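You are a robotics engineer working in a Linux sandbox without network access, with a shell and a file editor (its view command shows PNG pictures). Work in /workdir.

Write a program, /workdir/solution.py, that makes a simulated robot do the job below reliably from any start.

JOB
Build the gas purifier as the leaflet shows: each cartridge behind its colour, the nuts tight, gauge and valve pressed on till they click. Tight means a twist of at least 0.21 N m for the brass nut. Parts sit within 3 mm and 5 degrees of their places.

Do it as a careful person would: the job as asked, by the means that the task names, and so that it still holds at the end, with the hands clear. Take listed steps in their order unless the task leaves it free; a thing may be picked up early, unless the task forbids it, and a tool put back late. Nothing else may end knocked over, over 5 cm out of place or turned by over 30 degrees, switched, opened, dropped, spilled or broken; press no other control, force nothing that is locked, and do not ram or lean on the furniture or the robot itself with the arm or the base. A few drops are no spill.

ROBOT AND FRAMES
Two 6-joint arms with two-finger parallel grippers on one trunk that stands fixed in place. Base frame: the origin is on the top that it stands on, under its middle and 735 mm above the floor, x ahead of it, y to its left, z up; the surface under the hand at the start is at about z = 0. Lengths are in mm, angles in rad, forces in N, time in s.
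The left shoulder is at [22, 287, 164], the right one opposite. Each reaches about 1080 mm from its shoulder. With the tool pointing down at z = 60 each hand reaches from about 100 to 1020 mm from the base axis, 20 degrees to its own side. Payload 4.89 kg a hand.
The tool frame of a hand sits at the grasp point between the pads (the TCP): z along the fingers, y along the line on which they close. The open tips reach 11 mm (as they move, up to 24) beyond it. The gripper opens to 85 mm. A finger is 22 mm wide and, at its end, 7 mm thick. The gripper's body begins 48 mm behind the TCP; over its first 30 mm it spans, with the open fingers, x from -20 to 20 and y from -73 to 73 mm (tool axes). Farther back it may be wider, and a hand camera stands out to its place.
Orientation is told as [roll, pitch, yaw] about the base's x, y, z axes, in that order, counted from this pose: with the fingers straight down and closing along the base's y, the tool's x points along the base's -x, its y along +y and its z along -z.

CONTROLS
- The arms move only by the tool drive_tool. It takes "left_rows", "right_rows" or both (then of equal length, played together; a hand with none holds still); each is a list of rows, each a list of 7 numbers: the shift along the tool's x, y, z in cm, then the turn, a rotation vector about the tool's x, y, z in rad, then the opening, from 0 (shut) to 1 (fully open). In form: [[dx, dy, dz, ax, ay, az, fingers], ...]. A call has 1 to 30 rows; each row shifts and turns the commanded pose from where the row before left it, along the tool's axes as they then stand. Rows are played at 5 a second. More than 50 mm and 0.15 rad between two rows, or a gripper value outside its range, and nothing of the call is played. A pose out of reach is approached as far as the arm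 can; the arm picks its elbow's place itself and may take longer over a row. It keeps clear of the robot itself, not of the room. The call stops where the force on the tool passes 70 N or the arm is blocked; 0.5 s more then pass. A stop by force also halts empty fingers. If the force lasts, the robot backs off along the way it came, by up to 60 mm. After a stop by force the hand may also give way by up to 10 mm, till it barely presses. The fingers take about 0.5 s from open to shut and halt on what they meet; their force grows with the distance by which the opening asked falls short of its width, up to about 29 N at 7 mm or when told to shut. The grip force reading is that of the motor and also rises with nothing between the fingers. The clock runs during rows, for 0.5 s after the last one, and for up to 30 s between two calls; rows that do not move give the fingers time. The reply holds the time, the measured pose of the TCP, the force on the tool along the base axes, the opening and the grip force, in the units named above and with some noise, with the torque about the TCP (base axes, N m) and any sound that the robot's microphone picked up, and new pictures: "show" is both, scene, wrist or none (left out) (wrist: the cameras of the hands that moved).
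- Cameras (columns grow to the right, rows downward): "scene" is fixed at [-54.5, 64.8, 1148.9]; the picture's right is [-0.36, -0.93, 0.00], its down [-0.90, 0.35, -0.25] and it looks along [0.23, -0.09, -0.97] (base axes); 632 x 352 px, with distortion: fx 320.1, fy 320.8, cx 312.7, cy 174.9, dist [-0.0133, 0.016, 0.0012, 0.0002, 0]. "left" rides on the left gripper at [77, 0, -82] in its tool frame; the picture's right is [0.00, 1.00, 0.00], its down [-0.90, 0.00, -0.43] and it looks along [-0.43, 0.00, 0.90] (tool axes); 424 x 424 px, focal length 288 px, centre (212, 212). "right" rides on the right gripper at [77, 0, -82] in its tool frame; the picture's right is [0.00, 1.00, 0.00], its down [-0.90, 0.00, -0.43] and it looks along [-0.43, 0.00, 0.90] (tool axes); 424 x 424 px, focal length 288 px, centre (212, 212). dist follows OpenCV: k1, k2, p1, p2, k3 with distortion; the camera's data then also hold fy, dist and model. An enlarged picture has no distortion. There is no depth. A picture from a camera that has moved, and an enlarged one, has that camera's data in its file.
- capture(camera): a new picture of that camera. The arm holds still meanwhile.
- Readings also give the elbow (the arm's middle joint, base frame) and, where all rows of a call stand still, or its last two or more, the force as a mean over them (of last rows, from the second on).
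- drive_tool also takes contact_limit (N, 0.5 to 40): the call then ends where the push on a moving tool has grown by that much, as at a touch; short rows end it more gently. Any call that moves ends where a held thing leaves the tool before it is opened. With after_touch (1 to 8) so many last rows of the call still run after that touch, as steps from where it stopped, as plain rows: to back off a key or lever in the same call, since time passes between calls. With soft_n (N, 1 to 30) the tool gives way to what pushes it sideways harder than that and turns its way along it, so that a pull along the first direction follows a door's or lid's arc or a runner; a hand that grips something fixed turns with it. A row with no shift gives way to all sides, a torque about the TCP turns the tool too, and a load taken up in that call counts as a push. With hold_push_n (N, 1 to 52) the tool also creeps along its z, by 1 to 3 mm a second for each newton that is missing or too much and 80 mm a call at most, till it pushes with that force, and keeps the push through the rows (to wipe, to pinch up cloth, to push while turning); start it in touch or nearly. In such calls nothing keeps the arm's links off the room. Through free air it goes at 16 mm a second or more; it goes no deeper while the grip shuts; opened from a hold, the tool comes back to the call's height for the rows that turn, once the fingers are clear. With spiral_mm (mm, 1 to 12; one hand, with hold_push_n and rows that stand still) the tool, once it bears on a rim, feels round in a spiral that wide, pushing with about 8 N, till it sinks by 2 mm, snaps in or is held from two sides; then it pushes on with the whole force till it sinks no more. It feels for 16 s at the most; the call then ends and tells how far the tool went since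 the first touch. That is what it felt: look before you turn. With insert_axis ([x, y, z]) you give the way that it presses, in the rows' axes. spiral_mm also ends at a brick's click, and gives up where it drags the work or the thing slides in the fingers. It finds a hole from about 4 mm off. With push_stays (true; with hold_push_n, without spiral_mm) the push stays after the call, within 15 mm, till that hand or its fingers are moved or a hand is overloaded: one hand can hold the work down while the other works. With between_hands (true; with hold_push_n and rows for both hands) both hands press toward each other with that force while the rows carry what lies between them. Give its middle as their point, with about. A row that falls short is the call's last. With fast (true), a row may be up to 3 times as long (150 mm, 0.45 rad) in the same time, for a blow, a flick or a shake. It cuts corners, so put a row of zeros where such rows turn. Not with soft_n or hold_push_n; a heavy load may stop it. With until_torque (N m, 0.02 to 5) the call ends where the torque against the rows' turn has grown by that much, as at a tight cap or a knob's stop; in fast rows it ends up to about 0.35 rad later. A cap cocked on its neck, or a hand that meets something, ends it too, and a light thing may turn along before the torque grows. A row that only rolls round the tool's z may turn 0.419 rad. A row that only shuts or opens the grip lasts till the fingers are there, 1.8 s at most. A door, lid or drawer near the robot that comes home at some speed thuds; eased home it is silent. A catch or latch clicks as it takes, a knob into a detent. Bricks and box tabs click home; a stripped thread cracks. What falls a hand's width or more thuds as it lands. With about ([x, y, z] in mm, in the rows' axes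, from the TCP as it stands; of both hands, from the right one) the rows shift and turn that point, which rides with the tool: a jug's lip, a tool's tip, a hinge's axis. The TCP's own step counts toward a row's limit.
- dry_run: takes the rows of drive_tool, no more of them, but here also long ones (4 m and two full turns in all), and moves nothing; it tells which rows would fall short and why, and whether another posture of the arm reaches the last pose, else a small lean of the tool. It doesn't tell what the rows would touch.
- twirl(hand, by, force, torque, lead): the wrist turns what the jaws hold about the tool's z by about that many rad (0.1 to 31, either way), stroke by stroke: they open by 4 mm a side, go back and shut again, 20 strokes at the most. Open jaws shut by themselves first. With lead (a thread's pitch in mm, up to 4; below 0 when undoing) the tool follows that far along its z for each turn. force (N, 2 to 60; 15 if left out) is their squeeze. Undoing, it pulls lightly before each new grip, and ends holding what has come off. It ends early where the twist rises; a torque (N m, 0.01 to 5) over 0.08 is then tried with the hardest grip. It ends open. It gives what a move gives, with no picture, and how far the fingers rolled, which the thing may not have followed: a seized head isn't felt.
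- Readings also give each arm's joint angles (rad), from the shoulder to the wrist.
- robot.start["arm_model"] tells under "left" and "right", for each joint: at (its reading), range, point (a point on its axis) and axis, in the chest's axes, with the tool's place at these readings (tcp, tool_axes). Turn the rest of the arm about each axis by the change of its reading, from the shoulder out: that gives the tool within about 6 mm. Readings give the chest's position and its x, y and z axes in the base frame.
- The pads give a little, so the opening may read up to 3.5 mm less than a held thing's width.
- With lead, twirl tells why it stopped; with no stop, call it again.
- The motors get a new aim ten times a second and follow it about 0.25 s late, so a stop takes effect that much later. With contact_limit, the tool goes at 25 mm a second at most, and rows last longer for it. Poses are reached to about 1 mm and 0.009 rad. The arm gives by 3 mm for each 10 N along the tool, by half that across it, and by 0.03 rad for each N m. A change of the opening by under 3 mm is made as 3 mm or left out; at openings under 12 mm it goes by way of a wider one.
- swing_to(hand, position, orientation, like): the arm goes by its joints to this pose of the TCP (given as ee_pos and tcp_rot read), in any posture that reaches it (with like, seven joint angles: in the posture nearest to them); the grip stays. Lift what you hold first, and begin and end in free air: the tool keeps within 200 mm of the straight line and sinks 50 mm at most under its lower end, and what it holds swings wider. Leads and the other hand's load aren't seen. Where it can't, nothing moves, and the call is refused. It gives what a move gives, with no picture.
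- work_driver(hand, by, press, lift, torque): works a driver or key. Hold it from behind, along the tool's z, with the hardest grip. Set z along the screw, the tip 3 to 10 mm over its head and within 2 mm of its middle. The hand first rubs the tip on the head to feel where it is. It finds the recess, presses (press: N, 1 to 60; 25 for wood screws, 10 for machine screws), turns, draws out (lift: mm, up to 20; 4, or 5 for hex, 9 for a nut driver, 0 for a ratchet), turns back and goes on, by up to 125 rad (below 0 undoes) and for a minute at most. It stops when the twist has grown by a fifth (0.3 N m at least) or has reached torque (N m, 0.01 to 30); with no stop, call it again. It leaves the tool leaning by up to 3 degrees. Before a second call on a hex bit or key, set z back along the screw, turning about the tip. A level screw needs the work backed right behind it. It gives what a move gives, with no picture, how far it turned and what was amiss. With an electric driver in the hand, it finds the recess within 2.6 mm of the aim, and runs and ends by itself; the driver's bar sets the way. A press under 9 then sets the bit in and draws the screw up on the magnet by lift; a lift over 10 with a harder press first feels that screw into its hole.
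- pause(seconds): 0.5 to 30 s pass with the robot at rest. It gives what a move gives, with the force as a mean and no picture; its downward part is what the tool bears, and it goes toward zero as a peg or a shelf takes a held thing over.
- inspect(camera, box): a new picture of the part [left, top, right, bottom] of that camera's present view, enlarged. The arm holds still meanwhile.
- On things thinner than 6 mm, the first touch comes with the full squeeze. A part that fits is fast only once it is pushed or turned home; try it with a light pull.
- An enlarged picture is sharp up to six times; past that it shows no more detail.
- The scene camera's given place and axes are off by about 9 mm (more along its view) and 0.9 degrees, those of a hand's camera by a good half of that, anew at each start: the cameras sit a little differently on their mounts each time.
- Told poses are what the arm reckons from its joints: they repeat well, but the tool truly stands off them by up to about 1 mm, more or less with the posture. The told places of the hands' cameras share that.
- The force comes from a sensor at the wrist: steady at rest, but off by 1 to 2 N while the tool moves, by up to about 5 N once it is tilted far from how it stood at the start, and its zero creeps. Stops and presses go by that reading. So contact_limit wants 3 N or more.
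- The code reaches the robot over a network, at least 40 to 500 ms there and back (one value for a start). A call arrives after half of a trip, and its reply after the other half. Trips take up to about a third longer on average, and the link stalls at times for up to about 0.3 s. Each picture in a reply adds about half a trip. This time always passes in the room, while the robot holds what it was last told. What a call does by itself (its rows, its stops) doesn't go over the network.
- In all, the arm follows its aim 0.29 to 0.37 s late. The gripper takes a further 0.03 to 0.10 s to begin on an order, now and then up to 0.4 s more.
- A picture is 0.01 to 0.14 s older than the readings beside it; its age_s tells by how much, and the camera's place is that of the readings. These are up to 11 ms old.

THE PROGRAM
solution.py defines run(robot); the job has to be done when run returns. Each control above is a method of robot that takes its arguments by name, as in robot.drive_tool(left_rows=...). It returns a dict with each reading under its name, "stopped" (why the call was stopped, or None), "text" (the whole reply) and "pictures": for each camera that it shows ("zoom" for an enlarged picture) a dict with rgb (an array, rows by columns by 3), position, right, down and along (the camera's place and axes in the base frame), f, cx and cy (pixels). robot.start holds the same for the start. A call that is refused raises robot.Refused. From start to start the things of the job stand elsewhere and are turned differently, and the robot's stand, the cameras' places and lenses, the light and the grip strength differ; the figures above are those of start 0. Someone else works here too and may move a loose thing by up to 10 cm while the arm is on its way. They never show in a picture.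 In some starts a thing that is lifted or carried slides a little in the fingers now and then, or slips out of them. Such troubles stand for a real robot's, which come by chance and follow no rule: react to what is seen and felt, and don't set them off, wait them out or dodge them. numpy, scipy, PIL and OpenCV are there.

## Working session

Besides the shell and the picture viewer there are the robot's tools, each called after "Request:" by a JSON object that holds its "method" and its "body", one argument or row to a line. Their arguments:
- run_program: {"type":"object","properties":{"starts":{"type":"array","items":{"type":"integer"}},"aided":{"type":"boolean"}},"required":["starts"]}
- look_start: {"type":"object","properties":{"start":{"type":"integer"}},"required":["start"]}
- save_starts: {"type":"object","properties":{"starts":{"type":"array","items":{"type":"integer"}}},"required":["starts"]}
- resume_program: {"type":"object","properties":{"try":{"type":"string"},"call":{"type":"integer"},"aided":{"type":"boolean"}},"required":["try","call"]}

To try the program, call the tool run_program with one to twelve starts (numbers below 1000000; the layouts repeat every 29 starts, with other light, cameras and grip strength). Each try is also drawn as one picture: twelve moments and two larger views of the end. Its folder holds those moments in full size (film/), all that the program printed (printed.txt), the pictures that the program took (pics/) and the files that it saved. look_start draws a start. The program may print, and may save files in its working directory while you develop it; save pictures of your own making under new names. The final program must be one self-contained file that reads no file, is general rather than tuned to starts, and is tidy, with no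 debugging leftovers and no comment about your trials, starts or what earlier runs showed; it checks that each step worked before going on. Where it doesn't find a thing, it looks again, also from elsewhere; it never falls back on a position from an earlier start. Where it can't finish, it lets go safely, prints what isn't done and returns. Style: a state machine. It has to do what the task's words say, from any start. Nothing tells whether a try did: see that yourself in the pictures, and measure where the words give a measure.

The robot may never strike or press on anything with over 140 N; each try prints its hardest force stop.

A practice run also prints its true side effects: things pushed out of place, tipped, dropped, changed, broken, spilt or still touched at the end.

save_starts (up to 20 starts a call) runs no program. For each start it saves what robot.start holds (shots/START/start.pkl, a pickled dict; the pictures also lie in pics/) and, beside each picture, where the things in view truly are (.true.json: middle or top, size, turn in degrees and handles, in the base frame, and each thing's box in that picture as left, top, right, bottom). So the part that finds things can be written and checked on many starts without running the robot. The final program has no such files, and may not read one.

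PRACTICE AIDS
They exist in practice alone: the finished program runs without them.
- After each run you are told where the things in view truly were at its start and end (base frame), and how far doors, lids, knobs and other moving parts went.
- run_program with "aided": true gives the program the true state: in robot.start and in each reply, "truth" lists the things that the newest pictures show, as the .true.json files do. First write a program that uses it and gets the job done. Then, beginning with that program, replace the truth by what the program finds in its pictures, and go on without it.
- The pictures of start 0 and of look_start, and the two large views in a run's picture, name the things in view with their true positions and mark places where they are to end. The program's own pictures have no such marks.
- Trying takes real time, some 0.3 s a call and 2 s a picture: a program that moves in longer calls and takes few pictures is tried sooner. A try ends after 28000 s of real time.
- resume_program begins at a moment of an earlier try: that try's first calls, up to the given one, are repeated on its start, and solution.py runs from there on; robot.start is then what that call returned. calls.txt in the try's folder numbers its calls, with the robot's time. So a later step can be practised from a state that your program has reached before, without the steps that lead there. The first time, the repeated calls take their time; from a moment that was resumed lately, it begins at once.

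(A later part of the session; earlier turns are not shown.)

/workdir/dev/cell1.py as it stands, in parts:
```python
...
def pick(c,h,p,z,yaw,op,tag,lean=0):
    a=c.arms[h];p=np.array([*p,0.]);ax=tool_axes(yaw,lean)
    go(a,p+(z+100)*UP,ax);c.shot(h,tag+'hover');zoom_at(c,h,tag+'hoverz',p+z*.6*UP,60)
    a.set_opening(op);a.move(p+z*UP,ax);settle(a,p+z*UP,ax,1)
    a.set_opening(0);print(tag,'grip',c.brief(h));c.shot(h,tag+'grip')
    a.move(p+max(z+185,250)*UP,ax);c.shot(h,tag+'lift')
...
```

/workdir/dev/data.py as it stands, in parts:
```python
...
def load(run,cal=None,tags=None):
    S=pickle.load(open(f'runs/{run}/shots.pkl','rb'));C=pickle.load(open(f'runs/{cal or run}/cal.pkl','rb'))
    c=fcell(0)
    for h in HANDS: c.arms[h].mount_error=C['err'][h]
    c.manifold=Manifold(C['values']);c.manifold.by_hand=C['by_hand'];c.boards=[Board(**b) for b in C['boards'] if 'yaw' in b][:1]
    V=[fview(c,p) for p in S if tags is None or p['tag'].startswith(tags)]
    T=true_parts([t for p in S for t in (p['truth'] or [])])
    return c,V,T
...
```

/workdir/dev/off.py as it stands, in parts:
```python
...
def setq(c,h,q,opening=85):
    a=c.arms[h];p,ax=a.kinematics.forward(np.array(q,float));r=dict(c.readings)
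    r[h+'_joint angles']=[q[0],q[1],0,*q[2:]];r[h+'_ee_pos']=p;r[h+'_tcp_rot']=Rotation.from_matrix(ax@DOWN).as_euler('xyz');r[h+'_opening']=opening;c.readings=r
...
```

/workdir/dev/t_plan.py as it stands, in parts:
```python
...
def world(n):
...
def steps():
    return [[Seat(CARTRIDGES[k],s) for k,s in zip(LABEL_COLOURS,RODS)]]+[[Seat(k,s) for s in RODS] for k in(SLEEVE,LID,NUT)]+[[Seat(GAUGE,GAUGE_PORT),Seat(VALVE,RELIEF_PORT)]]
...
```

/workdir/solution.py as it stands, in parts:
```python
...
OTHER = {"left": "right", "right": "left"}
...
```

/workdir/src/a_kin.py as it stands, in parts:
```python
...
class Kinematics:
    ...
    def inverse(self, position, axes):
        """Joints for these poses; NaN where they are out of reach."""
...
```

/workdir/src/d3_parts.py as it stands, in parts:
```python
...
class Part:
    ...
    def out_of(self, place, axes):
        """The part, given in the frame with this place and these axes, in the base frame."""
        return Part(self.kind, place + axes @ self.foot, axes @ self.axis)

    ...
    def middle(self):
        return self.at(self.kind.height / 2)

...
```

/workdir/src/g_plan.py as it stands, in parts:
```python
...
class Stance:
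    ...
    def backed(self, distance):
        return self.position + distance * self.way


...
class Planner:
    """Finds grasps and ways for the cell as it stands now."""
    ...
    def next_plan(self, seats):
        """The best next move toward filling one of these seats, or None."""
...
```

```bash
cd /workdir && cat src/e_motion.py src/f_cell.py
```

```text
# ---------------------------------------------------------------- moving

NO_LOAD = np.zeros((0, 4))
LINK_HULL = {"post": 6.0, "shoulder": 22.0, "upper": 28.0, "fore": 16.0, "wrist": 6.0, "hand": 0.0}
ROW_SHIFT, ROW_TURN, ROWS_PER_CALL = 45.0, 0.14, 30
TRAVEL_ROOM = 20.0
OVER_PARTS = 112.0


def pose_line(position, axes, to_position, to_axes, count):
    """`count` poses on the straight way from one pose to another, the last included."""
    share = np.arange(1, count + 1)[:, None] / count
    return position + share * (to_position - position), axes @ turn(share * rotvec_of(axes.T @ to_axes))


def riding_balls(opening, held=None):
    """The hand, and the part that it holds, as balls in the tool frame."""
    return np.vstack([hand_balls(opening), NO_LOAD if held is None else held.balls()])


class Arm:
    """One arm: its latest readings, the part that it holds (in the tool frame), and its moves."""

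    def __init__(self, cell, name):
        self.cell, self.name = cell, name
        start = cell.robot.start
        self.kinematics = Kinematics(start["arm_model"][name], start["chest position"])
        self.asked_opening = FULL_OPENING
        self.held = None
        self.mount_error = np.zeros(6)

    def reading(self, key):
        return np.array(self.cell.readings[f"{self.name}_{key}"], float)

    @property
    def position(self):
        return self.reading("ee_pos")

    @property
    def axes(self):
        return Rotation.from_euler("xyz", self.reading("tcp_rot")).as_matrix() @ DOWN

    @property
    def joints(self):
        return self.reading("joint angles")[ARM_JOINTS]

    @property
    def opening(self):
        return float(np.clip(self.reading("opening"), 0, FULL_OPENING))

    def riding_balls(self):
        return riding_balls(self.opening, self.held)

    def hull(self, joints, riding):
        """The arm's groups of balls, grown to the size with which the links meet things."""
        groups = self.kinematics.balls(joints, riding)
        return {name: balls + [0, 0, 0, LINK_HULL[name]] for name, balls in groups.items()}

    def clearance(self, joints, riding=None, ignore=(), other_joints=None, floor=0.0):
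        """Room left round the arm at each of these joint readings; below zero is a collision.

        With no `floor`, the fingers and what they hold may come down to the table."""
        joints, riding = np.atleast_2d(joints), self.riding_balls() if riding is None else riding
        room = np.full(len(joints), -np.inf)
        valid = ~np.isnan(joints).any(1)
        if not valid.any():
            return room
        groups = self.hull(joints[valid], riding)
        other = self.cell.arms[OTHER[self.name]]
        partner = other.hull(other.joints if other_joints is None else other_joints, other.riding_balls())
        things = MAST + [BENCH, Balls(np.vstack(list(partner.values())))] + self.cell.obstacles(ignore)

        def gap(balls):
            return np.min([(thing.distance(balls[..., :3]) - balls[..., 3]).min(1) for thing in things], 0)

        def own_gap(first, second):
            apart = np.linalg.norm(first[:, :, None, :3] - second[:, None, :, :3], axis=-1)
            return (apart - first[:, :, None, 3] - second[:, None, :, 3]).min((1, 2))

        trunk = np.concatenate([groups["shoulder"], groups["upper"][:, :10]], 1)
        outer = np.concatenate([groups["wrist"], groups["hand"]], 1)
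        low = np.concatenate([groups["fore"], groups["wrist"],
                              groups["hand"][:, :BULKY_BALLS if floor is None else None]], 1)
        gaps = [gap(np.concatenate([groups["upper"][:, 3:], groups["fore"], outer], 1)),
                (low[..., 2] - low[..., 3]).min(1) - max(floor or 0.0, self.cell.floor)]
        # The robot knows these gaps exactly, so a few millimetres are as good as ample room.
        for exact in (gap(trunk[:, :8]), own_gap(outer, np.concatenate([groups["post"], trunk], 1)),
                      own_gap(groups["fore"][:, 4:], groups["post"])):
            gaps.append(5.0 * exact)
        room[valid] = np.min(gaps, 0)
        return room

    # -- planning

    def straight(self, joints, position, axes=None):
        """The joints along a straight move of the tool from where `joints` put it."""
        start, start_axes = self.kinematics.forward(joints)
        axes = start_axes if axes is None else axes
        count = max(np.linalg.norm(position - start) / 15, np.linalg.norm(rotvec_of(start_axes.T @ axes)) / 0.1)
        return self.kinematics.inverse(*pose_line(start, start_axes, position, axes, int(count) + 1))

    def sweep(self, joints, goal):
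        count = int(np.abs((goal - joints) * [3.0, 2.5, 2.0, 1.2, 1.0, 0.6]).max() / 0.06) + 1
        return np.linspace(joints, goal, count + 1)[1:]

    def route_over(self, start, goal, height, via=None):
        """Up to `height`, across by the joints (by way of `via`), and down to the goal."""
        ends = []
        for joints in (start, goal):
            position = self.kinematics.forward(joints)[0]
            rise = self.straight(joints, at_height(position, height)) if position[2] < height - 1 else NO_LOAD
            if np.isnan(rise).any():
                return None
            ends.append(np.array([joints, *rise]))
        stops = [ends[0][-1], ends[1][-1]] if via is None else [ends[0][-1], via, ends[1][-1]]
        legs = [ends[0][1:]] + [self.sweep(a, b) for a, b in zip(stops, stops[1:])] + [ends[1][-2::-1]]
        return [leg for leg in legs if len(leg)]

    def route(self, goal, start=None, **around):
        """The lowest way to the goal that passes over all loose parts with room to spare, or None.

        It comes as legs of joint readings. Room may be short only while leaving or arriving."""
        start = self.joints if start is None else start
        if self.clearance(goal, **around)[0] < 0:
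            return None
        riding = around.get("riding", self.riding_balls())
        hang = max((riding[:, 3] - riding[:, :3] @ self.kinematics.forward(q)[1][2]).max() for q in (start, goal))
        trials = [(OVER_PARTS + hang + more, None) for more in (0, 35, 70, 120, 190, 280, 380)] + [(0.0, None)]
        random = np.random.default_rng(0)
        for _ in range(40):
            via = (start + goal) / 2 + random.normal(0, [0.5, 0.35, 0.35, 0.0, 0.0, 0.5])
            via[3] = via[1] + via[2]
            inside = (via > self.kinematics.limits[:, 0] + 0.1) & (via < self.kinematics.limits[:, 1] - 0.1)
            if inside.all() and self.kinematics.forward(via)[0][2] > OVER_PARTS + hang:
                trials.append((random.choice([0.0, 330.0, 420.0]), via))
        best, best_room = None, 3.0
        for height, via in trials:
            legs = self.route_over(start, goal, height, via)
            if legs is None:
                continue
            room = self.clearance(np.vstack([start, *legs]), **around)
            ends = np.minimum(np.maximum.accumulate(room), np.maximum.accumulate(room[::-1])[::-1])
            tightest = room[room < ends - 1.5].min(initial=np.inf)
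            if tightest >= TRAVEL_ROOM:
                return legs
            if tightest > best_room:
                best, best_room = legs, tightest
        return best

    # -- driving

    def rows_through(self, positions, orientations):
        rows, position, axes = [], self.position, self.axes
        for to_position, to_axes in zip(positions, orientations):
            rows.append([*(axes.T @ (to_position - position) / 10), *rotvec_of(axes.T @ to_axes),
                         self.asked_opening / FULL_OPENING])
            position, axes = to_position, to_axes
        return np.array(rows).tolist()

    def play(self, rows, **options):
        """Plays rows; gives the reply of the last call, or of the one that was stopped."""
        for first in range(0, len(rows), ROWS_PER_CALL):
            reply = self.cell.call("drive_tool", **{f"{self.name}_rows": rows[first:first + ROWS_PER_CALL]},
                                   **options)
            if reply["stopped"]:
                break
        return reply

    def follow(self, legs):
        positions, orientations = [self.position], [self.axes]
        for leg in legs:
            places, turns = self.kinematics.forward(leg)
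            for k in range(len(leg)):
                if (k == len(leg) - 1 or np.linalg.norm(places[k + 1] - positions[-1]) > ROW_SHIFT
                        or np.linalg.norm(rotvec_of(orientations[-1].T @ turns[k + 1])) > ROW_TURN):
                    positions.append(places[k])
                    orientations.append(turns[k])
        return self.play(self.rows_through(positions[1:], orientations[1:]))

    def travel(self, goal):
        """Goes to these joint readings by a free way."""
        for _ in range(3):
            legs = self.route(goal)
            if legs is None:
                raise Trouble(f"the {self.name} arm finds no free way")
            reply = self.follow(legs)
            if reply["stopped"]:
                raise Trouble(f"the {self.name} arm was stopped: {reply['stopped']}")
            if np.abs(self.joints - goal).max() < 0.05:
                return
        raise Trouble(f"the {self.name} arm falls short of its aim")

    def move(self, position, axes=None, step=ROW_SHIFT, **options):
        """Moves the tool in a straight line, `step` mm a row at most."""
        axes = self.axes if axes is None else axes
        count = max(np.linalg.norm(position - self.position) / step,
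                    np.linalg.norm(rotvec_of(self.axes.T @ axes)) / ROW_TURN)
        return self.play(self.rows_through(*pose_line(self.position, self.axes, position, axes, int(count) + 1)),
                         **options)

    def settle(self, position, axes, point=np.zeros(3)):
        """Moves to a pose and corrects it until this point of the tool frame is on its mark."""
        for _ in range(4):
            self.go(position, axes)
            miss = np.linalg.norm(self.position + self.axes @ point - position - axes @ point)
            if miss < 0.6 and np.linalg.norm(rotvec_of(axes.T @ self.axes)) < 0.012:
                return

    def go(self, position, axes=None):
        """A straight move through free air."""
        stopped = self.move(position, axes, 30.0)["stopped"]
        if stopped or np.linalg.norm(self.position - position) > 5:
            raise Trouble(f"the {self.name} arm did not reach its aim: {stopped or 'it fell short'}")

    def feel(self, position, limit):
        """A slow straight move that ends at a touch; tells whether there was one."""
        return bool(self.move(position, step=5.0, contact_limit=limit)["stopped"])

    def set_opening(self, opening):
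        self.asked_opening = float(np.clip(opening, 0, FULL_OPENING))
        return self.play([[0.0] * 6 + [self.asked_opening / FULL_OPENING]])


# ---------------------------------------------------------------- the work cell

PICTURE_SIZE, FOCAL = 424, 288.0
OVER_LEAFLETS = 280.0


def high_pose(inward, lean=0.0):
    """Joints that hold the hand high over the table, with the arm turned `inward`."""
    return np.array([inward, 0.0, 1.05, 1.05 + lean, np.pi / 2, 0.0])


def parked(inward):
    """Joints that hold the whole arm up and out of the other one's way."""
    return np.array([inward, 0.0, 0.5, 0.5, np.pi / 2, 0.0])


class Cell:
    """The robot and what is known of the things round it."""

    def __init__(self, robot):
        self.robot, self.readings = robot, robot.start
        self.arms = {hand: Arm(self, hand) for hand in HANDS}
        self.floor = OVER_LEAFLETS
        self.manifold, self.boards, self.loose, self.fitted = None, [], [], []
        self.work_places, self.surroundings = [], None
        self.bare_table = None
        self.random = np.random.default_rng(1)

    def call(self, control, **arguments):
        try:
            reply = getattr(self.robot, control)(**arguments)
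        except self.robot.Refused as refusal:
            raise Trouble(f"{control} was refused: {refusal}") from refusal
        if "left_ee_pos" in reply:
            self.readings = reply
        return reply

    def fixed(self):
        return self.boards + ([] if self.manifold is None else self.manifold.solids) + self.fitted

    def obstacles(self, ignore=()):
        things = self.fixed() + self.loose + ([] if self.surroundings is None else [self.surroundings])
        return [thing for thing in things if thing not in ignore]

    def widen_work_area(self, places):
        self.work_places += list(places)
        self.surroundings = Surroundings(self.work_places, [arm.kinematics.foot for arm in self.arms.values()])

    def map_bare_table(self, views):
        """Notes, for each place on the table, how far it is from anything that is not bare table."""
        ground = np.concatenate([TABLE_GRID, np.zeros(TABLE_GRID.shape[:2] + (1,))], -1)
        bare, seen = 0.0, 0.3
        for view in views:
            pixels = view.project(ground)
            usable = view.sample(view.without(self.fixed() + self.loose), pixels)
            bare, seen = bare + usable * view.sample(view.colour("table"), pixels), seen + usable
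        known = np.any([part.distance(ground) < 25 for part in self.loose] + [bare > 0.6 * seen], 0)
        self.bare_table = GRID_STEP * ndimage.distance_transform_edt(known)

    # -- looking

    def look(self, arm, points=None):
        """A new view from this hand, enlarged round `points` if they are given."""
        if points is None:
            picture = self.call("capture", camera=arm.name)["pictures"][arm.name]
        else:
            local = ((points - arm.position) @ arm.axes - CAMERA_PLACE) @ CAMERA_AXES
            pixels = np.clip(PICTURE_SIZE / 2 + FOCAL * local[:, :2] / np.maximum(local[:, 2:], 20), 0, PICTURE_SIZE)
            half = int(np.clip(np.ptp(pixels, axis=0).max() / 2 + 24, 36, PICTURE_SIZE / 2))
            x, y = np.clip((pixels.min(0) + pixels.max(0)) / 2, half, PICTURE_SIZE - half).astype(int).tolist()
            picture = self.call("inspect", camera=arm.name, box=[x - half, y - half, x + half, y + half])
            picture = picture["pictures"]["zoom"]
        return View(picture, arm, self.robot_balls(arm))

    def robot_balls(self, arm):
        """All of the robot that may show in this hand's pictures."""
        own, other = (a.kinematics.balls(a.joints, hand_balls(a.opening)) for a in (arm, self.arms[OTHER[arm.name]]))
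        fingers = own.pop("hand") + [0, 0, 0, 1.0]
        return np.vstack([fingers, np.vstack([*own.values(), *other.values(), MAST_BALLS]) + [0, 0, 0, 7.0]])

    def vantages(self, arm, target, distances, earlier, front=None):
        """Joints from which the camera has a free sight of `target`, the least like the earlier views first.

        With `front`, the camera is on that side of the target."""
        count, draw = 500, self.random.uniform
        axes = np.array([tool_axes(*pair) for pair in zip(draw(-np.pi, np.pi, count), draw(-0.8, 0.6, count))])
        aims = unit(np.column_stack([draw(-0.15, 0.15, count), draw(-0.3, 0.0, count), np.ones(count)]))
        sights = np.einsum("nij,nj->ni", axes, aims @ CAMERA_AXES.T)
        ranges = draw(*distances, count)
        cameras = target - ranges[:, None] * sights
        joints = arm.kinematics.inverse(cameras - axes @ CAMERA_PLACE, axes)
        if front is not None:
            joints[sights @ front > -0.45] = np.nan
        free = arm.clearance(joints, floor=OVER_PARTS) > 15
        joints, axes, sights, ranges = joints[free], axes[free], sights[free], ranges[free]
        if not len(joints):
            return joints
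        steps = np.linspace(20, 260, 25)
        lines = target - steps[:, None] * sights[:, None]
        own, other = arm.kinematics.balls(joints, NO_LOAD), self.arms[OTHER[arm.name]]
        links = np.concatenate([own["post"], own["shoulder"], own["upper"]], 1)
        things = [thing for thing in self.fixed() + self.loose + MAST if thing.distance(target) > 0]
        things.append(Balls(np.vstack(list(other.kinematics.balls(other.joints, NO_LOAD).values()))))
        gaps = np.minimum(np.min([thing.distance(lines) for thing in things], 0) + 15,
                          (np.linalg.norm(lines[:, :, None] - links[:, None, :, :3], axis=-1)
                           - links[:, None, :, 3]).min(2))
        novelty = np.ones(len(joints))
        for view in earlier:
            if view.arm is arm:
                novelty = np.minimum(novelty, np.linalg.norm(sights - unit(target - view.place), axis=1)
                                     + 0.3 * np.linalg.norm(axes[..., 1] - view.tool_axes[:, 1], axis=1)
                                     + np.maximum(np.linalg.norm(target - view.place) - distances[1], 0) / 300)
        merit = (novelty + 0.04 * np.minimum(gaps.min(1), 25) - ranges / 1000
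                 - 0.03 * np.abs(joints - arm.joints).max(1))
        order = np.argsort(-merit)
        return joints[order[gaps.min(1)[order] > 15]]

    def go_to_see(self, arm, target, distances, earlier, front=None):
        """Brings the hand's camera to a new place from which `target` shows; False if there is none."""
        self.park(self.arms[OTHER[arm.name]])
        for joints in self.vantages(arm, target, distances, earlier, front)[:3]:
            if arm.route(joints) is not None:
                arm.travel(joints)
                return True
        return False

    def parkings(self, arm):
        """The parked postures that the arm can get to, the nearest first."""
        now = arm.joints[0]
        for inward in [now] + [angle for angle in (0.55, 0.0, -0.55, 0.3, -0.3) if abs(angle - now) > 0.1]:
            if np.abs(arm.joints - parked(inward)).max() < 0.05 or arm.route(parked(inward)) is not None:
                yield parked(inward)

    def park(self, arm, joints=None):
        joints = next(self.parkings(arm), None) if joints is None else joints
        if joints is None:
            raise Trouble(f"the {arm.name} arm cannot get out of the way")
        if np.abs(arm.joints - joints).max() > 0.05:
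            arm.travel(joints)
```

```bash
cd /workdir && cat src/g_plan.py dev/rec.py dev/s1.py dev/t_plan.py; cat /tmp/b.txt | tail -20
```

```text
# ---------------------------------------------------------------- planning the handling

PAD_HALF_WIDTH, PAD_LENGTH, OVER_TABLE = 11.0, 37.0, 2.5
AMPLE_ROOM, SCANT_ROOM = 10.0, 2.5
HOVER_MORE, OVER_PIN = 55.0, 25.0
ALL_YAWS = np.arange(24) * np.pi / 12
LEAN_LIMITS = (-1.25, 0.8)


@dataclass(eq=False)
class Seat:
    """A place on the manifold for one part: on the rod or port at `spot`."""
    kind: Kind
    spot: tuple
    done: bool = False


@dataclass
class Stance:
    """A pose of the tool at a part's place, and the straight way out of it."""
    position: np.ndarray
    axes: np.ndarray
    way: np.ndarray
    clear: float
    far: float
    room: float

    def backed(self, distance):
        return self.position + distance * self.way


@dataclass
class Plan:
    """How one arm takes a part to its seat or, with no seat, to a better place on the table."""
    arm: Arm
    parking: np.ndarray
    part: Part
    hold: Part
    pick: Stance
    place: Stance
    seat: Seat = None

    @property
    def room(self):
        return min(self.pick.room, self.place.room)


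def finger_tips(opening):
    return np.array([[x, 0.0, tip_reach(opening)] for x in (-PAD_HALF_WIDTH, PAD_HALF_WIDTH)])


def hold_for(part, axes, leans):
    """The part in the tool frame, as much on the pads as the table allows at each of these leans."""
    kind, tips = part.kind, finger_tips(2 * part.kind.radius)
    hold = Part(kind, -kind.band.mean() * (part.axis @ axes), part.axis @ axes)
    shifts = np.array([[x, 0.0, z] for x in np.arange(-14, 14.5) for z in np.arange(-5, 40, 0.5)])
    band = hold.foot + kind.band[:, None] * hold.axis + shifts[:, None]
    depth = np.minimum(PAD_HALF_WIDTH - np.abs(band[..., 0]),
                       PAD_LENGTH / 2 - np.abs(band[..., 2] - tips[0, 2] + PAD_LENGTH / 2))
    on_pads = step_up(depth, 0.0, 1.5).mean(1)
    for lean in leans:
        up = tool_axes(0.0, lean)[2]
        on_pads *= (tips @ up).min() - (hold.corners() @ up).min() - shifts @ up >= OVER_TABLE
    best = np.argmax(on_pads - 0.006 * np.abs(shifts[:, 0]) + 0.001 * shifts[:, 2])
    hold.foot = hold.foot + shifts[best]
    return hold if on_pads[best] > 0.45 else None


def best_of(plans):
    """The first plan with ample room, or else the roomiest, or None."""
    best = None
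    for plan in plans:
        if best is None or plan.room > best.room:
            best = plan
        if best.room >= AMPLE_ROOM:
            break
    return best


class Planner:
    """Finds grasps and ways for the cell as it stands now."""

    def __init__(self, cell, shunned):
        self.cell, self.shunned = cell, shunned
        self.known_parkings, self.known_fits = {}, {}

    def crews(self):
        """Each arm with each parked posture of the other."""
        for hand in ("right", "left"):
            if hand not in self.known_parkings:
                self.known_parkings[hand] = list(self.cell.parkings(self.cell.arms[OTHER[hand]]))
            for parking in self.known_parkings[hand]:
                yield self.cell.arms[hand], parking

    def stances(self, arm, parking, hold, poses, ignore, lift=None):
        """The stances that put the held part's foot as in `poses` (foot, tool axes), the best first."""
        options = []
        for foot, axes in poses:
            position = foot - axes @ hold.foot
            for way in [UP] + ([-axes[:, 2]] if lift is None and axes[2, 2] > -0.99 else []):
                clear = (hold.corners() @ (way @ axes)).max() - (finger_tips(30) @ (way @ axes)).min() + 12
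                options.append(Stance(position, axes, way, clear, max(lift or 0.0, clear + HOVER_MORE), 0.0))
        shares = np.linspace(0, 1, 5)
        joints = arm.kinematics.inverse(np.array([[s.backed(share * s.far) for share in shares] for s in options]),
                                        np.array([[s.axes] * len(shares) for s in options]))
        joints[np.ptp(joints[..., 5], axis=1) > 2] = np.nan
        joints[np.isnan(joints).any((1, 2))] = np.nan
        riding = riding_balls(hold.kind.opening, None if lift else hold)
        rooms = arm.clearance(joints.reshape(-1, 6), riding, ignore, parking, None).reshape(len(options), -1).min(1)
        for option, room in zip(options, rooms):
            option.room = room
            if any(hand == arm.name and np.linalg.norm(option.position - position) < 30
                   and np.abs(option.axes - axes).max() < 0.3 for hand, position, axes in self.shunned):
                option.room = min(room, SCANT_ROOM + 0.5)
        rooms = np.array([option.room for option in options])
        merit = np.minimum(rooms, 25) - np.nan_to_num(np.abs(joints[:, 0, 5] - arm.joints[5]) + np.abs(joints[:, 0, 5]))
        return [options[k] for k in np.argsort(-merit) if rooms[k] >= SCANT_ROOM]

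    def stack_at(self, seat):
        """The seat's rod or port and the parts that are on it."""
        pin = self.cell.manifold.pins[seat.spot]
        return [pin] + [part for part in self.cell.fitted if flat_distance(part.foot, pin.place) < 10]

    def fit_stances(self, arm, parking, hold, lean, seat):
        key = (arm.name, parking[0], lean, seat)
        if key not in self.known_fits:
            foot = self.cell.manifold.point([*seat.spot, seat.kind.seat], arm.name)
            stack = self.stack_at(seat)
            self.known_fits[key] = self.stances(arm, parking, hold, [(foot, tool_axes(yaw, lean)) for yaw in ALL_YAWS],
                                                stack, stack[0].top - seat.kind.seat + OVER_PIN)
        return self.known_fits[key]

    def has_ways(self, plan):
        """Whether the arm can get to the part, and on with it."""
        arm = plan.arm
        hover, over = (arm.kinematics.inverse(s.backed(s.far), s.axes) for s in (plan.pick, plan.place))
        return (arm.route(hover, riding=riding_balls(plan.part.kind.opening), other_joints=plan.parking) is not None
                and arm.route(over, hover, riding=riding_balls(2 * plan.part.kind.radius, plan.hold),
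                              ignore=[plan.part], other_joints=plan.parking) is not None)

    def fits(self, part, seat):
        """Plans that take the part straight to its seat. What is screwed or pressed is held upright."""
        if not part.upright:
            return
        for lean in (0.0,) if part.kind in (NUT, GAUGE, VALVE) else (0.0, -0.25, 0.25, -0.5, 0.5):
            hold = hold_for(part, tool_axes(0.0, lean), [lean])
            for arm, parking in self.crews() if hold else ():
                places = self.fit_stances(arm, parking, hold, lean, seat)
                poses = [(part.foot, tool_axes(yaw, lean)) for yaw in ALL_YAWS]
                picks = self.stances(arm, parking, hold, poses, [part]) if places else []
                plans = (Plan(arm, parking, part, hold, *pair, seat) for pair in zip(picks[:3], places * 3))
                yield from islice(filter(self.has_ways, plans), 1)

    def free_spots(self, part):
        """Places on the bare table that are well clear of everything, the handiest first."""
        spots = np.concatenate([TABLE_GRID, np.full(TABLE_GRID.shape[:2] + (1,), 15.0)], -1)[::5, ::5]
        inside = ConvexHull(np.array(self.cell.work_places)[:, :2]).equations
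        bases = [Post(arm.kinematics.foot, 190.0, 100.0) for arm in self.cell.arms.values()]
        gaps = np.min([thing.distance(spots) for thing in self.cell.obstacles([part]) + MAST + bases], 0)
        gaps = np.minimum(gaps, self.cell.bare_table[::5, ::5] + 25) - part.kind.radius
        free = (gaps > 45) & ((spots[..., :2] @ inside[:, :2].T + inside[:, 2]).max(-1) < 30)
        away = np.linalg.norm(spots - at_height(part.middle, 15), axis=-1)
        free &= (away > 50) | (not part.upright)
        cost = away - 4 * np.minimum(gaps, 90)
        chosen = []
        for spot in spots[free][np.argsort(cost[free])]:
            if all(flat_distance(spot, other) > 55 for other in chosen):
                chosen.append(spot)
        return chosen

    def handy_spots(self, part, seat):
        """The free spots from which the part, once upright, can be taken straight to its seat."""
        spots, handy = self.free_spots(part)[:40], set()
        hold = hold_for(Part.resting(part.kind, np.zeros(3), UP), tool_axes(0.0), [0.0])
        poses = [(at_height(spot, 0), tool_axes(yaw)) for spot in spots for yaw in ALL_YAWS[1::6]]
        for hand in HANDS if spots else ():
            arm, parking = next((crew for crew in self.crews() if crew[0].name == hand), (None, None))
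            if arm and self.fit_stances(arm, parking, hold, 0.0, seat):
                stances = [s for s in self.stances(arm, parking, hold, poses, [part]) if s.room >= 1.5 * AMPLE_ROOM]
                handy |= {k for k, spot in enumerate(spots) for s in stances if flat_distance(s.position, spot) < 20}
        return [spots[k] for k in sorted(handy)]

    @staticmethod
    def turns(part):
        """Ways to take the part up and set it down: tool yaws, the lean at first and the lean at last."""
        if part.upright:
            return [(ALL_YAWS, lean, lean) for lean in (0.0, -0.25, 0.25, -0.5, 0.5, -0.75, -1.0)]
        if part.lying:
            yaw, rise = np.arctan2(part.axis[1], part.axis[0]), np.arccos(part.axis[2])
            swings = [([yaw], rise), ([yaw + np.pi], -rise)]
        else:
            yaw, swings = None, [(ALL_YAWS, np.pi / 2), (ALL_YAWS, -np.pi / 2)]
        turns = [(yaws, *(lean, lean - abs(swing))[::-int(np.sign(swing))])
                 for lean in (0.55, 0.4, 0.7) for yaws, swing in swings]
        return turns + ([([yaw, yaw + np.pi], lean, lean) for lean in (0.0, -0.4, 0.4)] if part.lying else [])

    def moves(self, part, spots):
        """Plans that set the part down on one of the spots, nearer to upright if that can be done."""
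        for yaws, lean, last_lean in self.turns(part) if spots else ():
            hold = hold_for(part, tool_axes(yaws[0], lean), [lean, last_lean])
            for arm, parking in self.crews() if hold else ():
                poses = [(part.foot, tool_axes(yaw, lean)) for yaw in yaws
                         if np.allclose(tool_axes(yaw, lean) @ hold.axis, part.axis, atol=0.05)]
                picks = self.stances(arm, parking, hold, poses, [part])
                for first in range(0, len(spots) if picks else 0, 5):
                    poses = [(Part.resting(part.kind, spot, axes @ hold.axis).foot, axes)
                             for spot in spots[first:first + 5]
                             for axes in (tool_axes(yaw, last_lean) for yaw in ALL_YAWS[::2])]
                    places = [s for s in self.stances(arm, parking, hold, poses, [part]) if s.way is UP]
                    plans = (Plan(arm, parking, part, hold, *pair) for pair in zip(picks * 3, places[:3]))
                    plan = next(filter(self.has_ways, plans), None)
                    if plan:
                        yield plan
                        if plan.place.room >= AMPLE_ROOM:
                            break

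    def next_plan(self, seats):
        """The best next move toward filling one of these seats, or None."""
        pairs = [(part, seat) for seat in seats for part in self.cell.loose if part.kind is seat.kind]
        first_seats = list({part: seat for part, seat in reversed(pairs)}.items())
        plan = best_of(plan for pair in first_seats for plan in self.fits(*pair))
        if plan is None or plan.room < AMPLE_ROOM:
            move = best_of(move for pair in first_seats for move in self.moves(pair[0], self.handy_spots(*pair)))
            if move and (plan is None or move.room > plan.room + 4):
                return move
        return plan or best_of(move for part, _ in first_seats for move in self.moves_aside(part))

    def moves_aside(self, wanted):
        """Plans that take a neighbour away from a part that is hemmed in."""
        for part in sorted(self.cell.loose, key=lambda other: flat_distance(other.middle, wanted.middle)):
            if part is not wanted and flat_distance(part.middle, wanted.middle) < 130:
                yield from self.moves(part, [spot for spot in self.free_spots(part)
                                             if flat_distance(spot, wanted.middle) > 170])
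import pickle,time
SHOTS=[];TAG=['']
_call=Cell.call
def _rec(s,name,**kw):
    r=_call(s,name,**kw)
    ex=[l for l in r['text'].split('\n') if not l.startswith(('t:','left_','right_','chest','truth','taken','head pan','hardest','stops so','stopped')) and 'joints allow' not in l]
    if name in('capture','inspect'):
        p=dict(list(r['pictures'].values())[0]);p.update(tag=TAG[0],cam=kw['camera'],read={k:v for k,v in s.readings.items() if k.startswith(('left','right'))},truth=r.get('truth'),t=s.readings['t'],err=s.arms[kw['camera']].mount_error.copy())
        SHOTS.append(p)
    elif ex or (r['stopped'] and 'as much as was asked' not in r['stopped']): LOG('  ',name,r.get('t'),(r['stopped'] or '')[:100],ex)
    return r
Cell.call=_rec
_log=open('log.txt','w')
def LOG(*a): print(*a,file=_log,flush=True)
OV={'left':[(0.5,-0.6),(0.5,-0.1),(0,-0.1),(0,-0.55),(-0.7,-0.6)],'right':[(-0.6,-0.6),(0,-0.55),(0,-0.1),(0.6,-0.1),(0.6,-0.6),(1.15,-0.6),(1.15,-0.2)]}
def run(robot):
    c=Cell(robot);V=[]
    try:
        for a in c.arms.values(): a.travel(high_pose(a.joints[0]))
        c.arms['right'].travel(high_pose(-0.3))
        for h in HANDS:
            a=c.arms[h]
            for k,o in enumerate(OV[h]):
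                TAG[0]=f'ov{k}';a.travel(high_pose(*o));V.append(c.look(a))
            a.travel(high_pose(-0.3))
        m=c.manifold=Manifold(max([spot_manifold(v) for v in V],key=lambda f:f[1])[0])
        for v in V: m.add_view(v)
        m.calibrate(c.arms)
        for v in V: v.refresh()
        P=raised_points(V);c.boards=find_boards(P[m.envelope().distance(P)>20]);c.floor=0
        n={}
        for h in HANDS:
            a=c.arms[h];n[h]=0
            for k,(dy,lean,dist) in enumerate([(-2.4,0,290),(-1.3,0,370),(-1.2,0,260),(0,0,260),(0,0.3,330),(1.2,0,260),(1.3,0,370),(2.4,0,290)]):
                if c.go_to_see(a,m.point([-20,0,55]),m.yaw+dy,dist,lean):
                    TAG[0]=f'cal{k}';n[h]+=m.add_view(c.look(a,m.envelope().corners()))
            a.travel(high_pose(-0.3))
        r=m.calibrate(c.arms)
        print(round(r,2),n,m.values.round(2),[(b.place.round().tolist()[:2],round(float(b.yaw),2),round(b.half_width)) for b in c.boards])
        pickle.dump(dict(err={h:a.mount_error for h,a in c.arms.items()},values=m.values,by_hand=m.by_hand,boards=[vars(t) for t in c.boards]),open('cal.pkl','wb'))
    finally: pickle.dump(SHOTS,open('shots.pkl','wb'))
exec(open('dev/data.py').read())
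from lay import truth
EXTRA={8:[(LID,169,-552),(NUT,122,-290)],1:[(CARTRIDGES['blue'],198,338)]}
MY={}
def world(n):
    c=fcell(n);T=truth(n);c.loose=true_parts(T)
    for k,p in enumerate(c.loose):
        if p.t.get('tilt'): c.loose[k]=Part.resting(p.kind,p.middle,lying_axis(p.kind,np.radians(p.t['yaw']+YO)))
    for k,x,y in EXTRA.get(n,[]): c.loose.append(Part.resting(k,np.array([x,y,0.]),UP))
    L=[t for t in T if t['name']=='purifier leaflet'][0];yaw=np.radians(L['yaw']+90)
    c.boards=[Board(at_height(L['centre'],0)-96*heading(yaw),yaw,214)]
    c.manifold=Manifold([477,197,2.356] if n==23 else [304,MAN[n],0])
    c.widen_work_area([p.middle for p in c.loose]+list(c.manifold.envelope().corners()))
    c.bare_table=np.where(TABLE_GRID[...,0]>-20,200.,0)
    for h in HANDS:
        a=c.arms[h];setq(c,h,parked(min(a.joints[0],.55) if h=='left' else 0.))
    return c
YO=float(os.environ.get('YO',180))
MAN=pickle.load(open('dev/man.pkl','rb')) if os.path.exists('dev/man.pkl') else {}
def steps():
    return [[Seat(CARTRIDGES[k],s) for k,s in zip(LABEL_COLOURS,RODS)]]+[[Seat(k,s) for s in RODS] for k in(SLEEVE,LID,NUT)]+[[Seat(GAUGE,GAUGE_PORT),Seat(VALVE,RELIEF_PORT)]]
def lean_of(ax): 
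    y=ax[:,1];return np.arcsin(np.clip(ax[:,2]@np.array([y[1],-y[0],0]),-1,1))
if __name__=='__main__':
  for n in [int(a) for a in sys.argv[1:]] or range(29):
    c=world(n);out=[];t0=time.time()
    for st in steps():
        for it in range(12):
            todo=[s for s in st if not s.done and any(p.kind is s.kind for p in c.loose)]
            if not todo: break
            t=time.time();pl=Planner(c,[]).next_plan(todo)
            if pl is None:
                out.append('NONE'+str([(p.kind.name[:4],p.middle.round().tolist()[:2]) for p in c.loose if p.kind in [s.kind for s in todo]]))
                c.loose=[p for p in c.loose if p.kind not in [s.kind for s in todo]];break
            c.loose.remove(pl.part);new=pl.hold.out_of(pl.place.position,pl.place.axes)
            (c.fitted if pl.seat else c.loose).append(new)
            if pl.seat: pl.seat.done=True
            setq(c,OTHER[pl.arm.name],pl.parking);setq(c,pl.arm.name,pl.arm.kinematics.inverse(pl.place.backed(pl.place.far),pl.place.axes))
            l1,l2=lean_of(pl.pick.axes),lean_of(pl.place.axes)
            if not pl.seat or abs(l1)>.01 or pl.room<10 or pl.arm.name=='left' or time.time()-t>6:
                out.append(f"{pl.part.kind.name[:4]}({pl.part.middle[0]:.0f},{pl.part.middle[1]:.0f}){pl.arm.name[0].upper()} {l1:.2f}"+('' if pl.seat else f">{l2:.2f}({new.middle[0]:.0f},{new.middle[1]:.0f})")+f" r{pl.pick.room:.0f}/{pl.place.room:.0f}"+(f" {time.time()-t:.0f}s" if time.time()-t>6 else ''))
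        else: out.append('LOOP')
    print(n,f'{time.time()-t0:.0f}s','; '.join(out),flush=True)
15 29s slee(394,-80)R 0.00 r24/27 6s; NONE[('slee', [78.0, 51.0])]; lid(241,-524)R -0.25 r32/28; bras(197,-368)R -0.50>-0.50(380,-300) r25/28; bras(136,-324)R 0.50>0.50(360,-480) r27/41
16 9s slee(318,425)R -0.25 r56/28; bras(286,-340)R -0.25>-0.25(380,-320) r25/44; bras(111,-217)R -0.25>-0.25(100,-120) r44/33
17 11s slee(313,464)R -0.25 r41/28; lid(118,-299)R -0.50 r17/47; lid(129,-216)R -0.25 r47/28; bras(240,-361)R -0.25>-0.25(360,-400) r28/44; bras(282,-296)R -0.25>-0.25(360,-420) r26/44
18 16s lid(158,-314)R -0.50 r43/28; lid(231,-407)R -0.50 r26/35; bras(309,-432)R -0.25>-0.25(380,-300) r44/37; bras(126,-210)R -0.25>-0.25(380,-280) r24/42; bras(177,-192)R -0.25>-0.25(380,-280) r23/42; reli(415,-393)R -0.92>0.55(400,-420) r11/57
19 43s slee(180,-129)R -0.25 r10/28 30s; lid(216,-448)R -0.50 r38/35; lid(272,-277)R -0.25 r47/28; bras(146,-290)R -0.50>-0.50(280,-260) r41/36; bras(172,-211)R -0.25>-0.25(240,-220) r44/34
20 34s oxyg(365,465)R -0.25 r59/21; slee(403,3)R 0.00 r31/22 6s; NONE[('slee', [372.0, 90.0])]; lid(110,-228)R -0.25 r28/28; lid(110,-22)R 0.25 r12/34; bras(199,-211)R -0.25>-0.25(300,-160) r28/40; bras(249,-256)R -0.25>-0.25(220,-160) r29/44; reli(445,-171)R 0.55>-0.92(360,-180) r10/35
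```

```bash
cd /workdir && cat dev/data.py dev/off.py dev/why.py dev/lay.py dev/sub.py; cat mk.sh; ls; (timeout 900 python dev/t_plan.py 22 24 25 26 27 28 > /tmp/b2.txt 2>&1 &) ; timeout 200 python dev/t_plan.py 21
```

```text
exec(open('dev/off.py').read())
NAMES={'drying cartridge':CARTRIDGES['blue'],'oxygen cartridge':CARTRIDGES['orange'],'carbon cartridge':CARTRIDGES['black'],'column sleeve':SLEEVE,'column lid':LID,'brass nut':NUT,'pressure gauge':GAUGE,'relief valve':VALVE}
def true_parts(things):
    out=[]
    for t in things:
        if t['name'] in NAMES:
            c=np.array(t['centre'])
            if not any(o.kind is NAMES[t['name']] and np.linalg.norm(o.middle-c)<8 for o in out):
                k=NAMES[t['name']];p=Part(k,c-UP*k.height/2,UP.copy());p.t=t
                if not t.get('tilt') and c[2]<k.height/2+2: p.foot[2]=0
                out.append(p)
    return out
def load(run,cal=None,tags=None):
    S=pickle.load(open(f'runs/{run}/shots.pkl','rb'));C=pickle.load(open(f'runs/{cal or run}/cal.pkl','rb'))
    c=fcell(0)
    for h in HANDS: c.arms[h].mount_error=C['err'][h]
    c.manifold=Manifold(C['values']);c.manifold.by_hand=C['by_hand'];c.boards=[Board(**b) for b in C['boards'] if 'yaw' in b][:1]
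    V=[fview(c,p) for p in S if tags is None or p['tag'].startswith(tags)]
    T=true_parts([t for p in S for t in (p['truth'] or [])])
    return c,V,T
RUNS=[f'016_start{n}' for n in (116,117,118,119,120,121,123,125,126)]
import pickle,json,sys,glob,time,os
sys.path.insert(0,'dev')
from mont import mont
for f in sorted(glob.glob('src/*.py')): exec(compile(open(f).read(),f,'exec'))
class FakeRobot:
    Refused=KeyError
    def __init__(s,n=0): s.start=pickle.load(open(f'shots/{n}/start.pkl','rb'))
def fcell(n=0):
    c=Cell(FakeRobot(n));c.floor=0;return c
def fview(c,p):
    c.readings=p['read'];arm=c.arms[p['cam']]
    v=View(p,arm,c.robot_balls(arm));v.tag=p['tag'];v.pic=p;return v
def setq(c,h,q,opening=85):
    a=c.arms[h];p,ax=a.kinematics.forward(np.array(q,float));r=dict(c.readings)
    r[h+'_joint angles']=[q[0],q[1],0,*q[2:]];r[h+'_ee_pos']=p;r[h+'_tcp_rot']=Rotation.from_matrix(ax@DOWN).as_euler('xyz');r[h+'_opening']=opening;c.readings=r
def draw(view,pts,col=(0,0,255),im=None,k=2):
    if im is None:
        im=cv2.resize(np.clip(view.rgb[:,:,::-1]*np.where(view.open,1,.6)[...,None]+np.where(view.open,0,1)[...,None]*np.array([0,40,0]),0,255).astype(np.uint8),None,fx=k,fy=k,interpolation=cv2.INTER_CUBIC)
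    for u in view.project(pts):
        if np.abs(u).max()<5000: cv2.circle(im,tuple(np.round(((u+.5)*k-.5)*8).astype(int)),7,col,-1,cv2.LINE_AA,3)
    return im
def why(arm,q,riding,ignore=(),other_joints=None):
    c=arm.cell;g=arm.hull(q,riding);o=c.arms[OTHER[arm.name]];pa=o.hull(o.joints if other_joints is None else other_joints,o.riding_balls())
    out=[]
    for t in MAST+[BENCH,Balls(np.vstack(list(pa.values())))]+c.obstacles(ignore):
        for n,b in g.items():
            if n!='post': d=t.distance(b[:,:3])-b[:,3];out.append((round(float(d.min())),n,int(d.argmin()),t.kind.name if isinstance(t,Part) else type(t).__name__))
    for a in('wrist','hand','fore'):
        for b in('post','shoulder','upper'):
            if a=='fore' and b!='post': continue
            d=np.linalg.norm(g[a][:,None,:3]-g[b][None,:10,:3],axis=-1)-g[a][:,None,3]-g[b][None,:10,3];out.append((round(float(d.min())),a,int(d.min(1).argmin()),'own '+b))
    return sorted(out)[:3]
import json,glob,pickle,numpy as np
def truth(n):
    T={}
    ns=[int(p.split('/')[1]) for p in glob.glob('shots/*')]
    for m in ns:
        if m%29!=n%29: continue
        for f in glob.glob(f'shots/{m}/pics/*.true.json'):
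            d=json.load(open(f))
            for t in (d if isinstance(d,list) else d.get('things',d)):
                c=t.get('centre') or t.get('top')
                T[(t['name'],round(c[0]/8),round(c[1]/8))]=t
    out=[]
    for t in T.values():
        c=t.get('centre') or t.get('top')
        if not any(o['name']==t['name'] and np.hypot(*(np.array(o.get('centre') or o.get('top'))[:2]-c[:2]))<10 for o in out): out.append(t)
    return out
if __name__=='__main__':
    ab={'drying cartridge':'Cb','oxygen cartridge':'Co','carbon cartridge':'Ck','column sleeve':'S','column lid':'L','brass nut':'N','pressure gauge':'G','relief valve':'V','purifier leaflet':'leaf'}
    for n in range(29):
        T=truth(n)
        print(n,' '.join(f"{ab[t['name']]}{'*' if t.get('tilt') else ''}({t['centre'][0]:.0f},{t['centre'][1]:.0f}{',%d'%t['yaw'] if 'leaf' in t['name'] else ''})" for t in sorted(T,key=lambda t:list(ab).index(t['name']) if t['name'] in ab else 99) if t['name'] in ab))
def sub(f,*pairs):
    s=open(f).read()
    for old,new in pairs:
        assert s.count(old)==1,(f,old,s.count(old))
        s=s.replace(old,new)
    open(f,'w').write(s)
def between(f,a,b,new):
    s=open(f).read();assert s.count(a)==1,(f,a,s.count(a));i=s.index(a);j=s.index(b,i+1) if b else len(s)
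    open(f,'w').write(s[:i]+new+s[j:])
#!/bin/sh
cd /workdir && cat src/*.py dev/rec.py dev/$1.py > solution.py && python3 -m py_compile solution.py
__pycache__
dev
mk.sh
pics
runs
shots
solution.py
src
start0
v
```

```bash
cd /workdir && cat /tmp/b2.txt; python dev/lay.py | sed -n '8p;16p;21,29p'; python -c "
import pickle;print(pickle.load(open('dev/man.pkl','rb')))"
```

```text
22 36s lid(70,-195)R -0.25 r47/27; bras(243,-310)R -0.25>-0.25(100,-120) r27/29; reli(435,-395)R 0.00>0.00(440,-420) r52/52; reli(440,-420)R 0.00>0.00(440,-420) r52/52; reli(440,-420)R 0.00>0.00(440,-420) r52/52; reli(440,-420)R 0.00>0.00(440,-420) r52/52; reli(440,-420)R 0.00>0.00(440,-420) r52/52; reli(440,-420)R 0.00>0.00(440,-420) r52/52; reli(440,-420)R 0.00>0.00(440,-420) r52/52; reli(440,-420)R 0.00>0.00(440,-420) r52/52; reli(440,-420)R 0.00>0.00(440,-420) r52/52; reli(440,-420)R 0.00>0.00(440,-420) r52/52; reli(440,-420)R 0.00>0.00(440,-420) r52/52; LOOP
7 Cb(357,244) Co(225,259) Ck(255,84) S(185,-126) S(164,90) S(412,168) L(314,-439) L(304,-352) L(394,-192) N(171,-262) N(238,-344) N(149,-313) G(361,-274) V*(472,-359) leaf(578,-81,-89)
15 Cb(313,258) Co(207,310) Ck(151,61) S(394,-80) S(78,51) S(323,118) L(241,-524) L(322,-479) N(343,-290) N(136,-324) N(197,-368) G(285,-269) V(458,-348) leaf(551,-94,-88)
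20 Cb(314,270) Co(365,465) Ck(133,194) S(403,3) S(372,90) S(167,284) L(110,-22) L(110,-228) L(381,-104) N(292,-171) N(249,-256) N(199,-211) G(314,-260) V*(445,-171) leaf(568,87,-96)
21 Cb(304,373) Co(296,597) Ck(212,352) S(422,249) S(164,234) S(374,449) L(147,-256) L(147,106) L(357,-320) N(161,-24) N(339,-77) N(202,-106) G(293,-141) V(405,-63) leaf(585,158,-86)
22 Cb(169,2) Co(189,165) Ck(328,101) S(402,87) S(62,106) S(443,348) L(382,4) L(395,-278) L(70,-195) N(243,-310) G(306,-380) V*(435,-395) leaf(580,-113,-96)
23 Cb(220,6) Co(250,-179) Ck(292,17) S(534,13) S(388,-104) S(368,-251) L(578,412) L(582,581) L(908,406) N(663,201) N(751,197) N(847,314) G(625,355) V*(695,450) leaf(279,334,53)
24 Cb(179,80) Co(92,167) Ck(82,-178) S(312,190) S(357,1) S(245,-2) L(355,-458) L(328,-223) L(368,-328) N(291,-395) N(215,-424) N(165,-522) G(453,-387) V(363,-528) leaf(531,-115,-86)
25 Cb(345,135) Co(324,286) Ck(280,209) S(85,175) S(154,8) S(156,153) L(118,-92) L(46,-252) L(485,-452) N(173,-236) N(226,-321) N(225,-423) G(323,-327) V(467,-320) leaf(566,-20,-94)
26 Cb(171,172) Ck(291,192) S(418,221) S(181,71) S(413,398) L(455,-475) L(410,-352) L(154,-186) N(290,-206) N(228,-281) N(155,-337) G(303,-264) V*(333,-371) leaf(577,-131,-90)
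27 Cb(230,233) Co(347,282) Ck(124,69) S(415,-5) S(364,100) S(211,402) L(401,-122) L(226,-260) L(311,-489) N(113,-219) N(294,-275) N(183,-359) G(432,-311) V*(413,-389) leaf(583,9,-91)
28 Cb(327,151) Co(290,274) Ck(129,-43) S(165,-178) S(87,183) S(152,273) L(191,-377) L(362,-553) N(234,-317) N(377,-296) N(236,-485) G(323,-359) V(398,-435) leaf(578,-166,-95)
{0: -120.0, 1: 30, 2: -70.0, 3: -20.0, 4: -120, 5: -70, 6: 30.0, 7: -70.0, 8: -120.0, 9: -120.0, 10: -70, 11: 30.0, 12: -20, 13: -70.0, 14: -70.0, 15: -70, 16: -20, 17: -20, 18: -70, 19: -20, 20: 80, 21: 130.0, 22: -120.0, 23: None, 24: 130, 25: -70.0, 26: -20, 27: -70.0, 28: -120.0}
```

```bash
cd /workdir && cat > dev/t_p2.py <<'E'
src=open('dev/t_plan.py').read().split("if __name__")[0];exec(src)
import signal,traceback
n=int(sys.argv[1]);c=world(n)
def h(*a): traceback.print_stack(a[1],limit=9);sys.exit()
signal.signal(signal.SIGALRM,h);signal.alarm(40)
for st in steps():
    for it in range(12):
        todo=[s for s in st if not s.done and any(p.kind is s.kind for p in c.loose)]
        if not todo: break
        t=time.time();pl=Planner(c,[]).next_plan(todo)
        print(pl and (pl.part.kind.name,pl.part.middle.round(),pl.arm.name,pl.parking[0],round(pl.pick.room),round(pl.place.room),pl.seat and pl.seat.spot),round(time.time()-t,1),flush=True)
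        c.loose.remove(pl.part);new=pl.hold.out_of(pl.place.position,pl.place.axes)
        (c.fitted if pl.seat else c.loose).append(new)
        if pl.seat: pl.seat.done=True
        setq(c,OTHER[pl.arm.name],pl.parking);setq(c,pl.arm.name,pl.arm.kinematics.inverse(pl.place.backed(pl.place.far),pl.place.axes))
E
python dev/t_p2.py 21; cat /tmp/b2.txt | cut -c1-400
```

```text
('carbon cartridge', array([212., 352.,  42.]), 'right', np.float64(0.55), 17, 37, (0.0, -80.0)) 0.8
22 36s lid(70,-195)R -0.25 r47/27; bras(243,-310)R -0.25>-0.25(100,-120) r27/29; reli(435,-395)R 0.00>0.00(440,-420) r52/52; reli(440,-420)R 0.00>0.00(440,-420) r52/52; reli(440,-420)R 0.00>0.00(440,-420) r52/52; reli(440,-420)R 0.00>0.00(440,-420) r52/52; reli(440,-420)R 0.00>0.00(440,-420) r52/52; reli(440,-420)R 0.00>0.00(440,-420) r52/52; reli(440,-420)R 0.00>0.00(440,-420) r52/52; reli(440,-4  File "src/g_plan.py", line 74, in best_of
    for plan in plans:
  File "src/g_plan.py", line 223, in <genexpr>
    plan = best_of(plan for pair in first_seats for plan in self.fits(*pair))
  File "src/g_plan.py", line 154, in fits
    yield from islice(filter(self.has_ways, plans), 1)
  File "src/g_plan.py", line 139, in has_ways
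    return (arm.route(hover, riding=riding_balls(plan.part.kind.opening), other_joints=plan.parking) is not None
  File "src/e_motion.py", line 143, in route
    room = self.clearance(np.vstack([start, *legs]), **around)
  File "src/e_motion.py", line 86, in clearance
    gaps = [gap(np.concatenate([groups["upper"][:, 3:], groups["fore"], outer], 1)),
  File "src/e_motion.py", line 76, in gap
    return np.min([(thing.distance(balls[..., :3]) - balls[..., 3]).min(1) for thing in things], 0)
  File "src/b_space.py", line 62, in distance
    return (np.sqrt(np.maximum(squares, 0)) - self.balls[:, 3]).min(1).reshape(p.shape[:-1])
    return umr_minimum(a, axis, None, out, keepdims, initial, where)
```

```bash
cd /workdir && cat dev/mont.py; ls shots/21/pics; python -c "
import sys;sys.path.insert(0,'dev')
import cv2,numpy as np
ims=[cv2.imread(f'shots/{n}/pics/000_scene.png') for n in (21,15,20,7)]
ims=[cv2.resize(i,(632,352)) for i in ims]
cv2.imwrite('v/a.png',cv2.resize(np.vstack([np.hstack(ims[:2]),np.hstack(ims[2:])]),None,fx=1.4,fy=1.4,interpolation=cv2.INTER_CUBIC))"
```

```text
import sys,cv2,numpy as np
def mont(files,out,cols=3,scale=1.0,rot=False,label=True):
    ims=[]
    for f in files:
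        im=cv2.imread(f) if isinstance(f,str) else f
        if rot: im=np.ascontiguousarray(im[::-1,::-1])
        if scale!=1: im=cv2.resize(im,None,fx=scale,fy=scale,interpolation=cv2.INTER_CUBIC if scale>1 else cv2.INTER_AREA)
        if label and isinstance(f,str): cv2.putText(im,f.split('/')[-1][:-4],(4,14),0,0.45,(0,0,255),1)
        ims.append(im)
    H=max(i.shape[0] for i in ims);W=max(i.shape[1] for i in ims)
    cols=min(cols,len(ims));rows=(len(ims)+cols-1)//cols
    o=np.zeros((rows*H,cols*W,3),np.uint8)
    for k,i in enumerate(ims): o[k//cols*H:k//cols*H+i.shape[0],k%cols*W:k%cols*W+i.shape[1]]=i
    cv2.imwrite(out,o)
if __name__=='__main__':
    mont(sys.argv[5:],sys.argv[1],int(sys.argv[2]),float(sys.argv[3]),sys.argv[4]=='r')
000_left.json
000_left.png
000_left.true.json
000_right.json
000_right.png
000_right.true.json
000_scene.json
000_scene.png
000_scene.true.json
```

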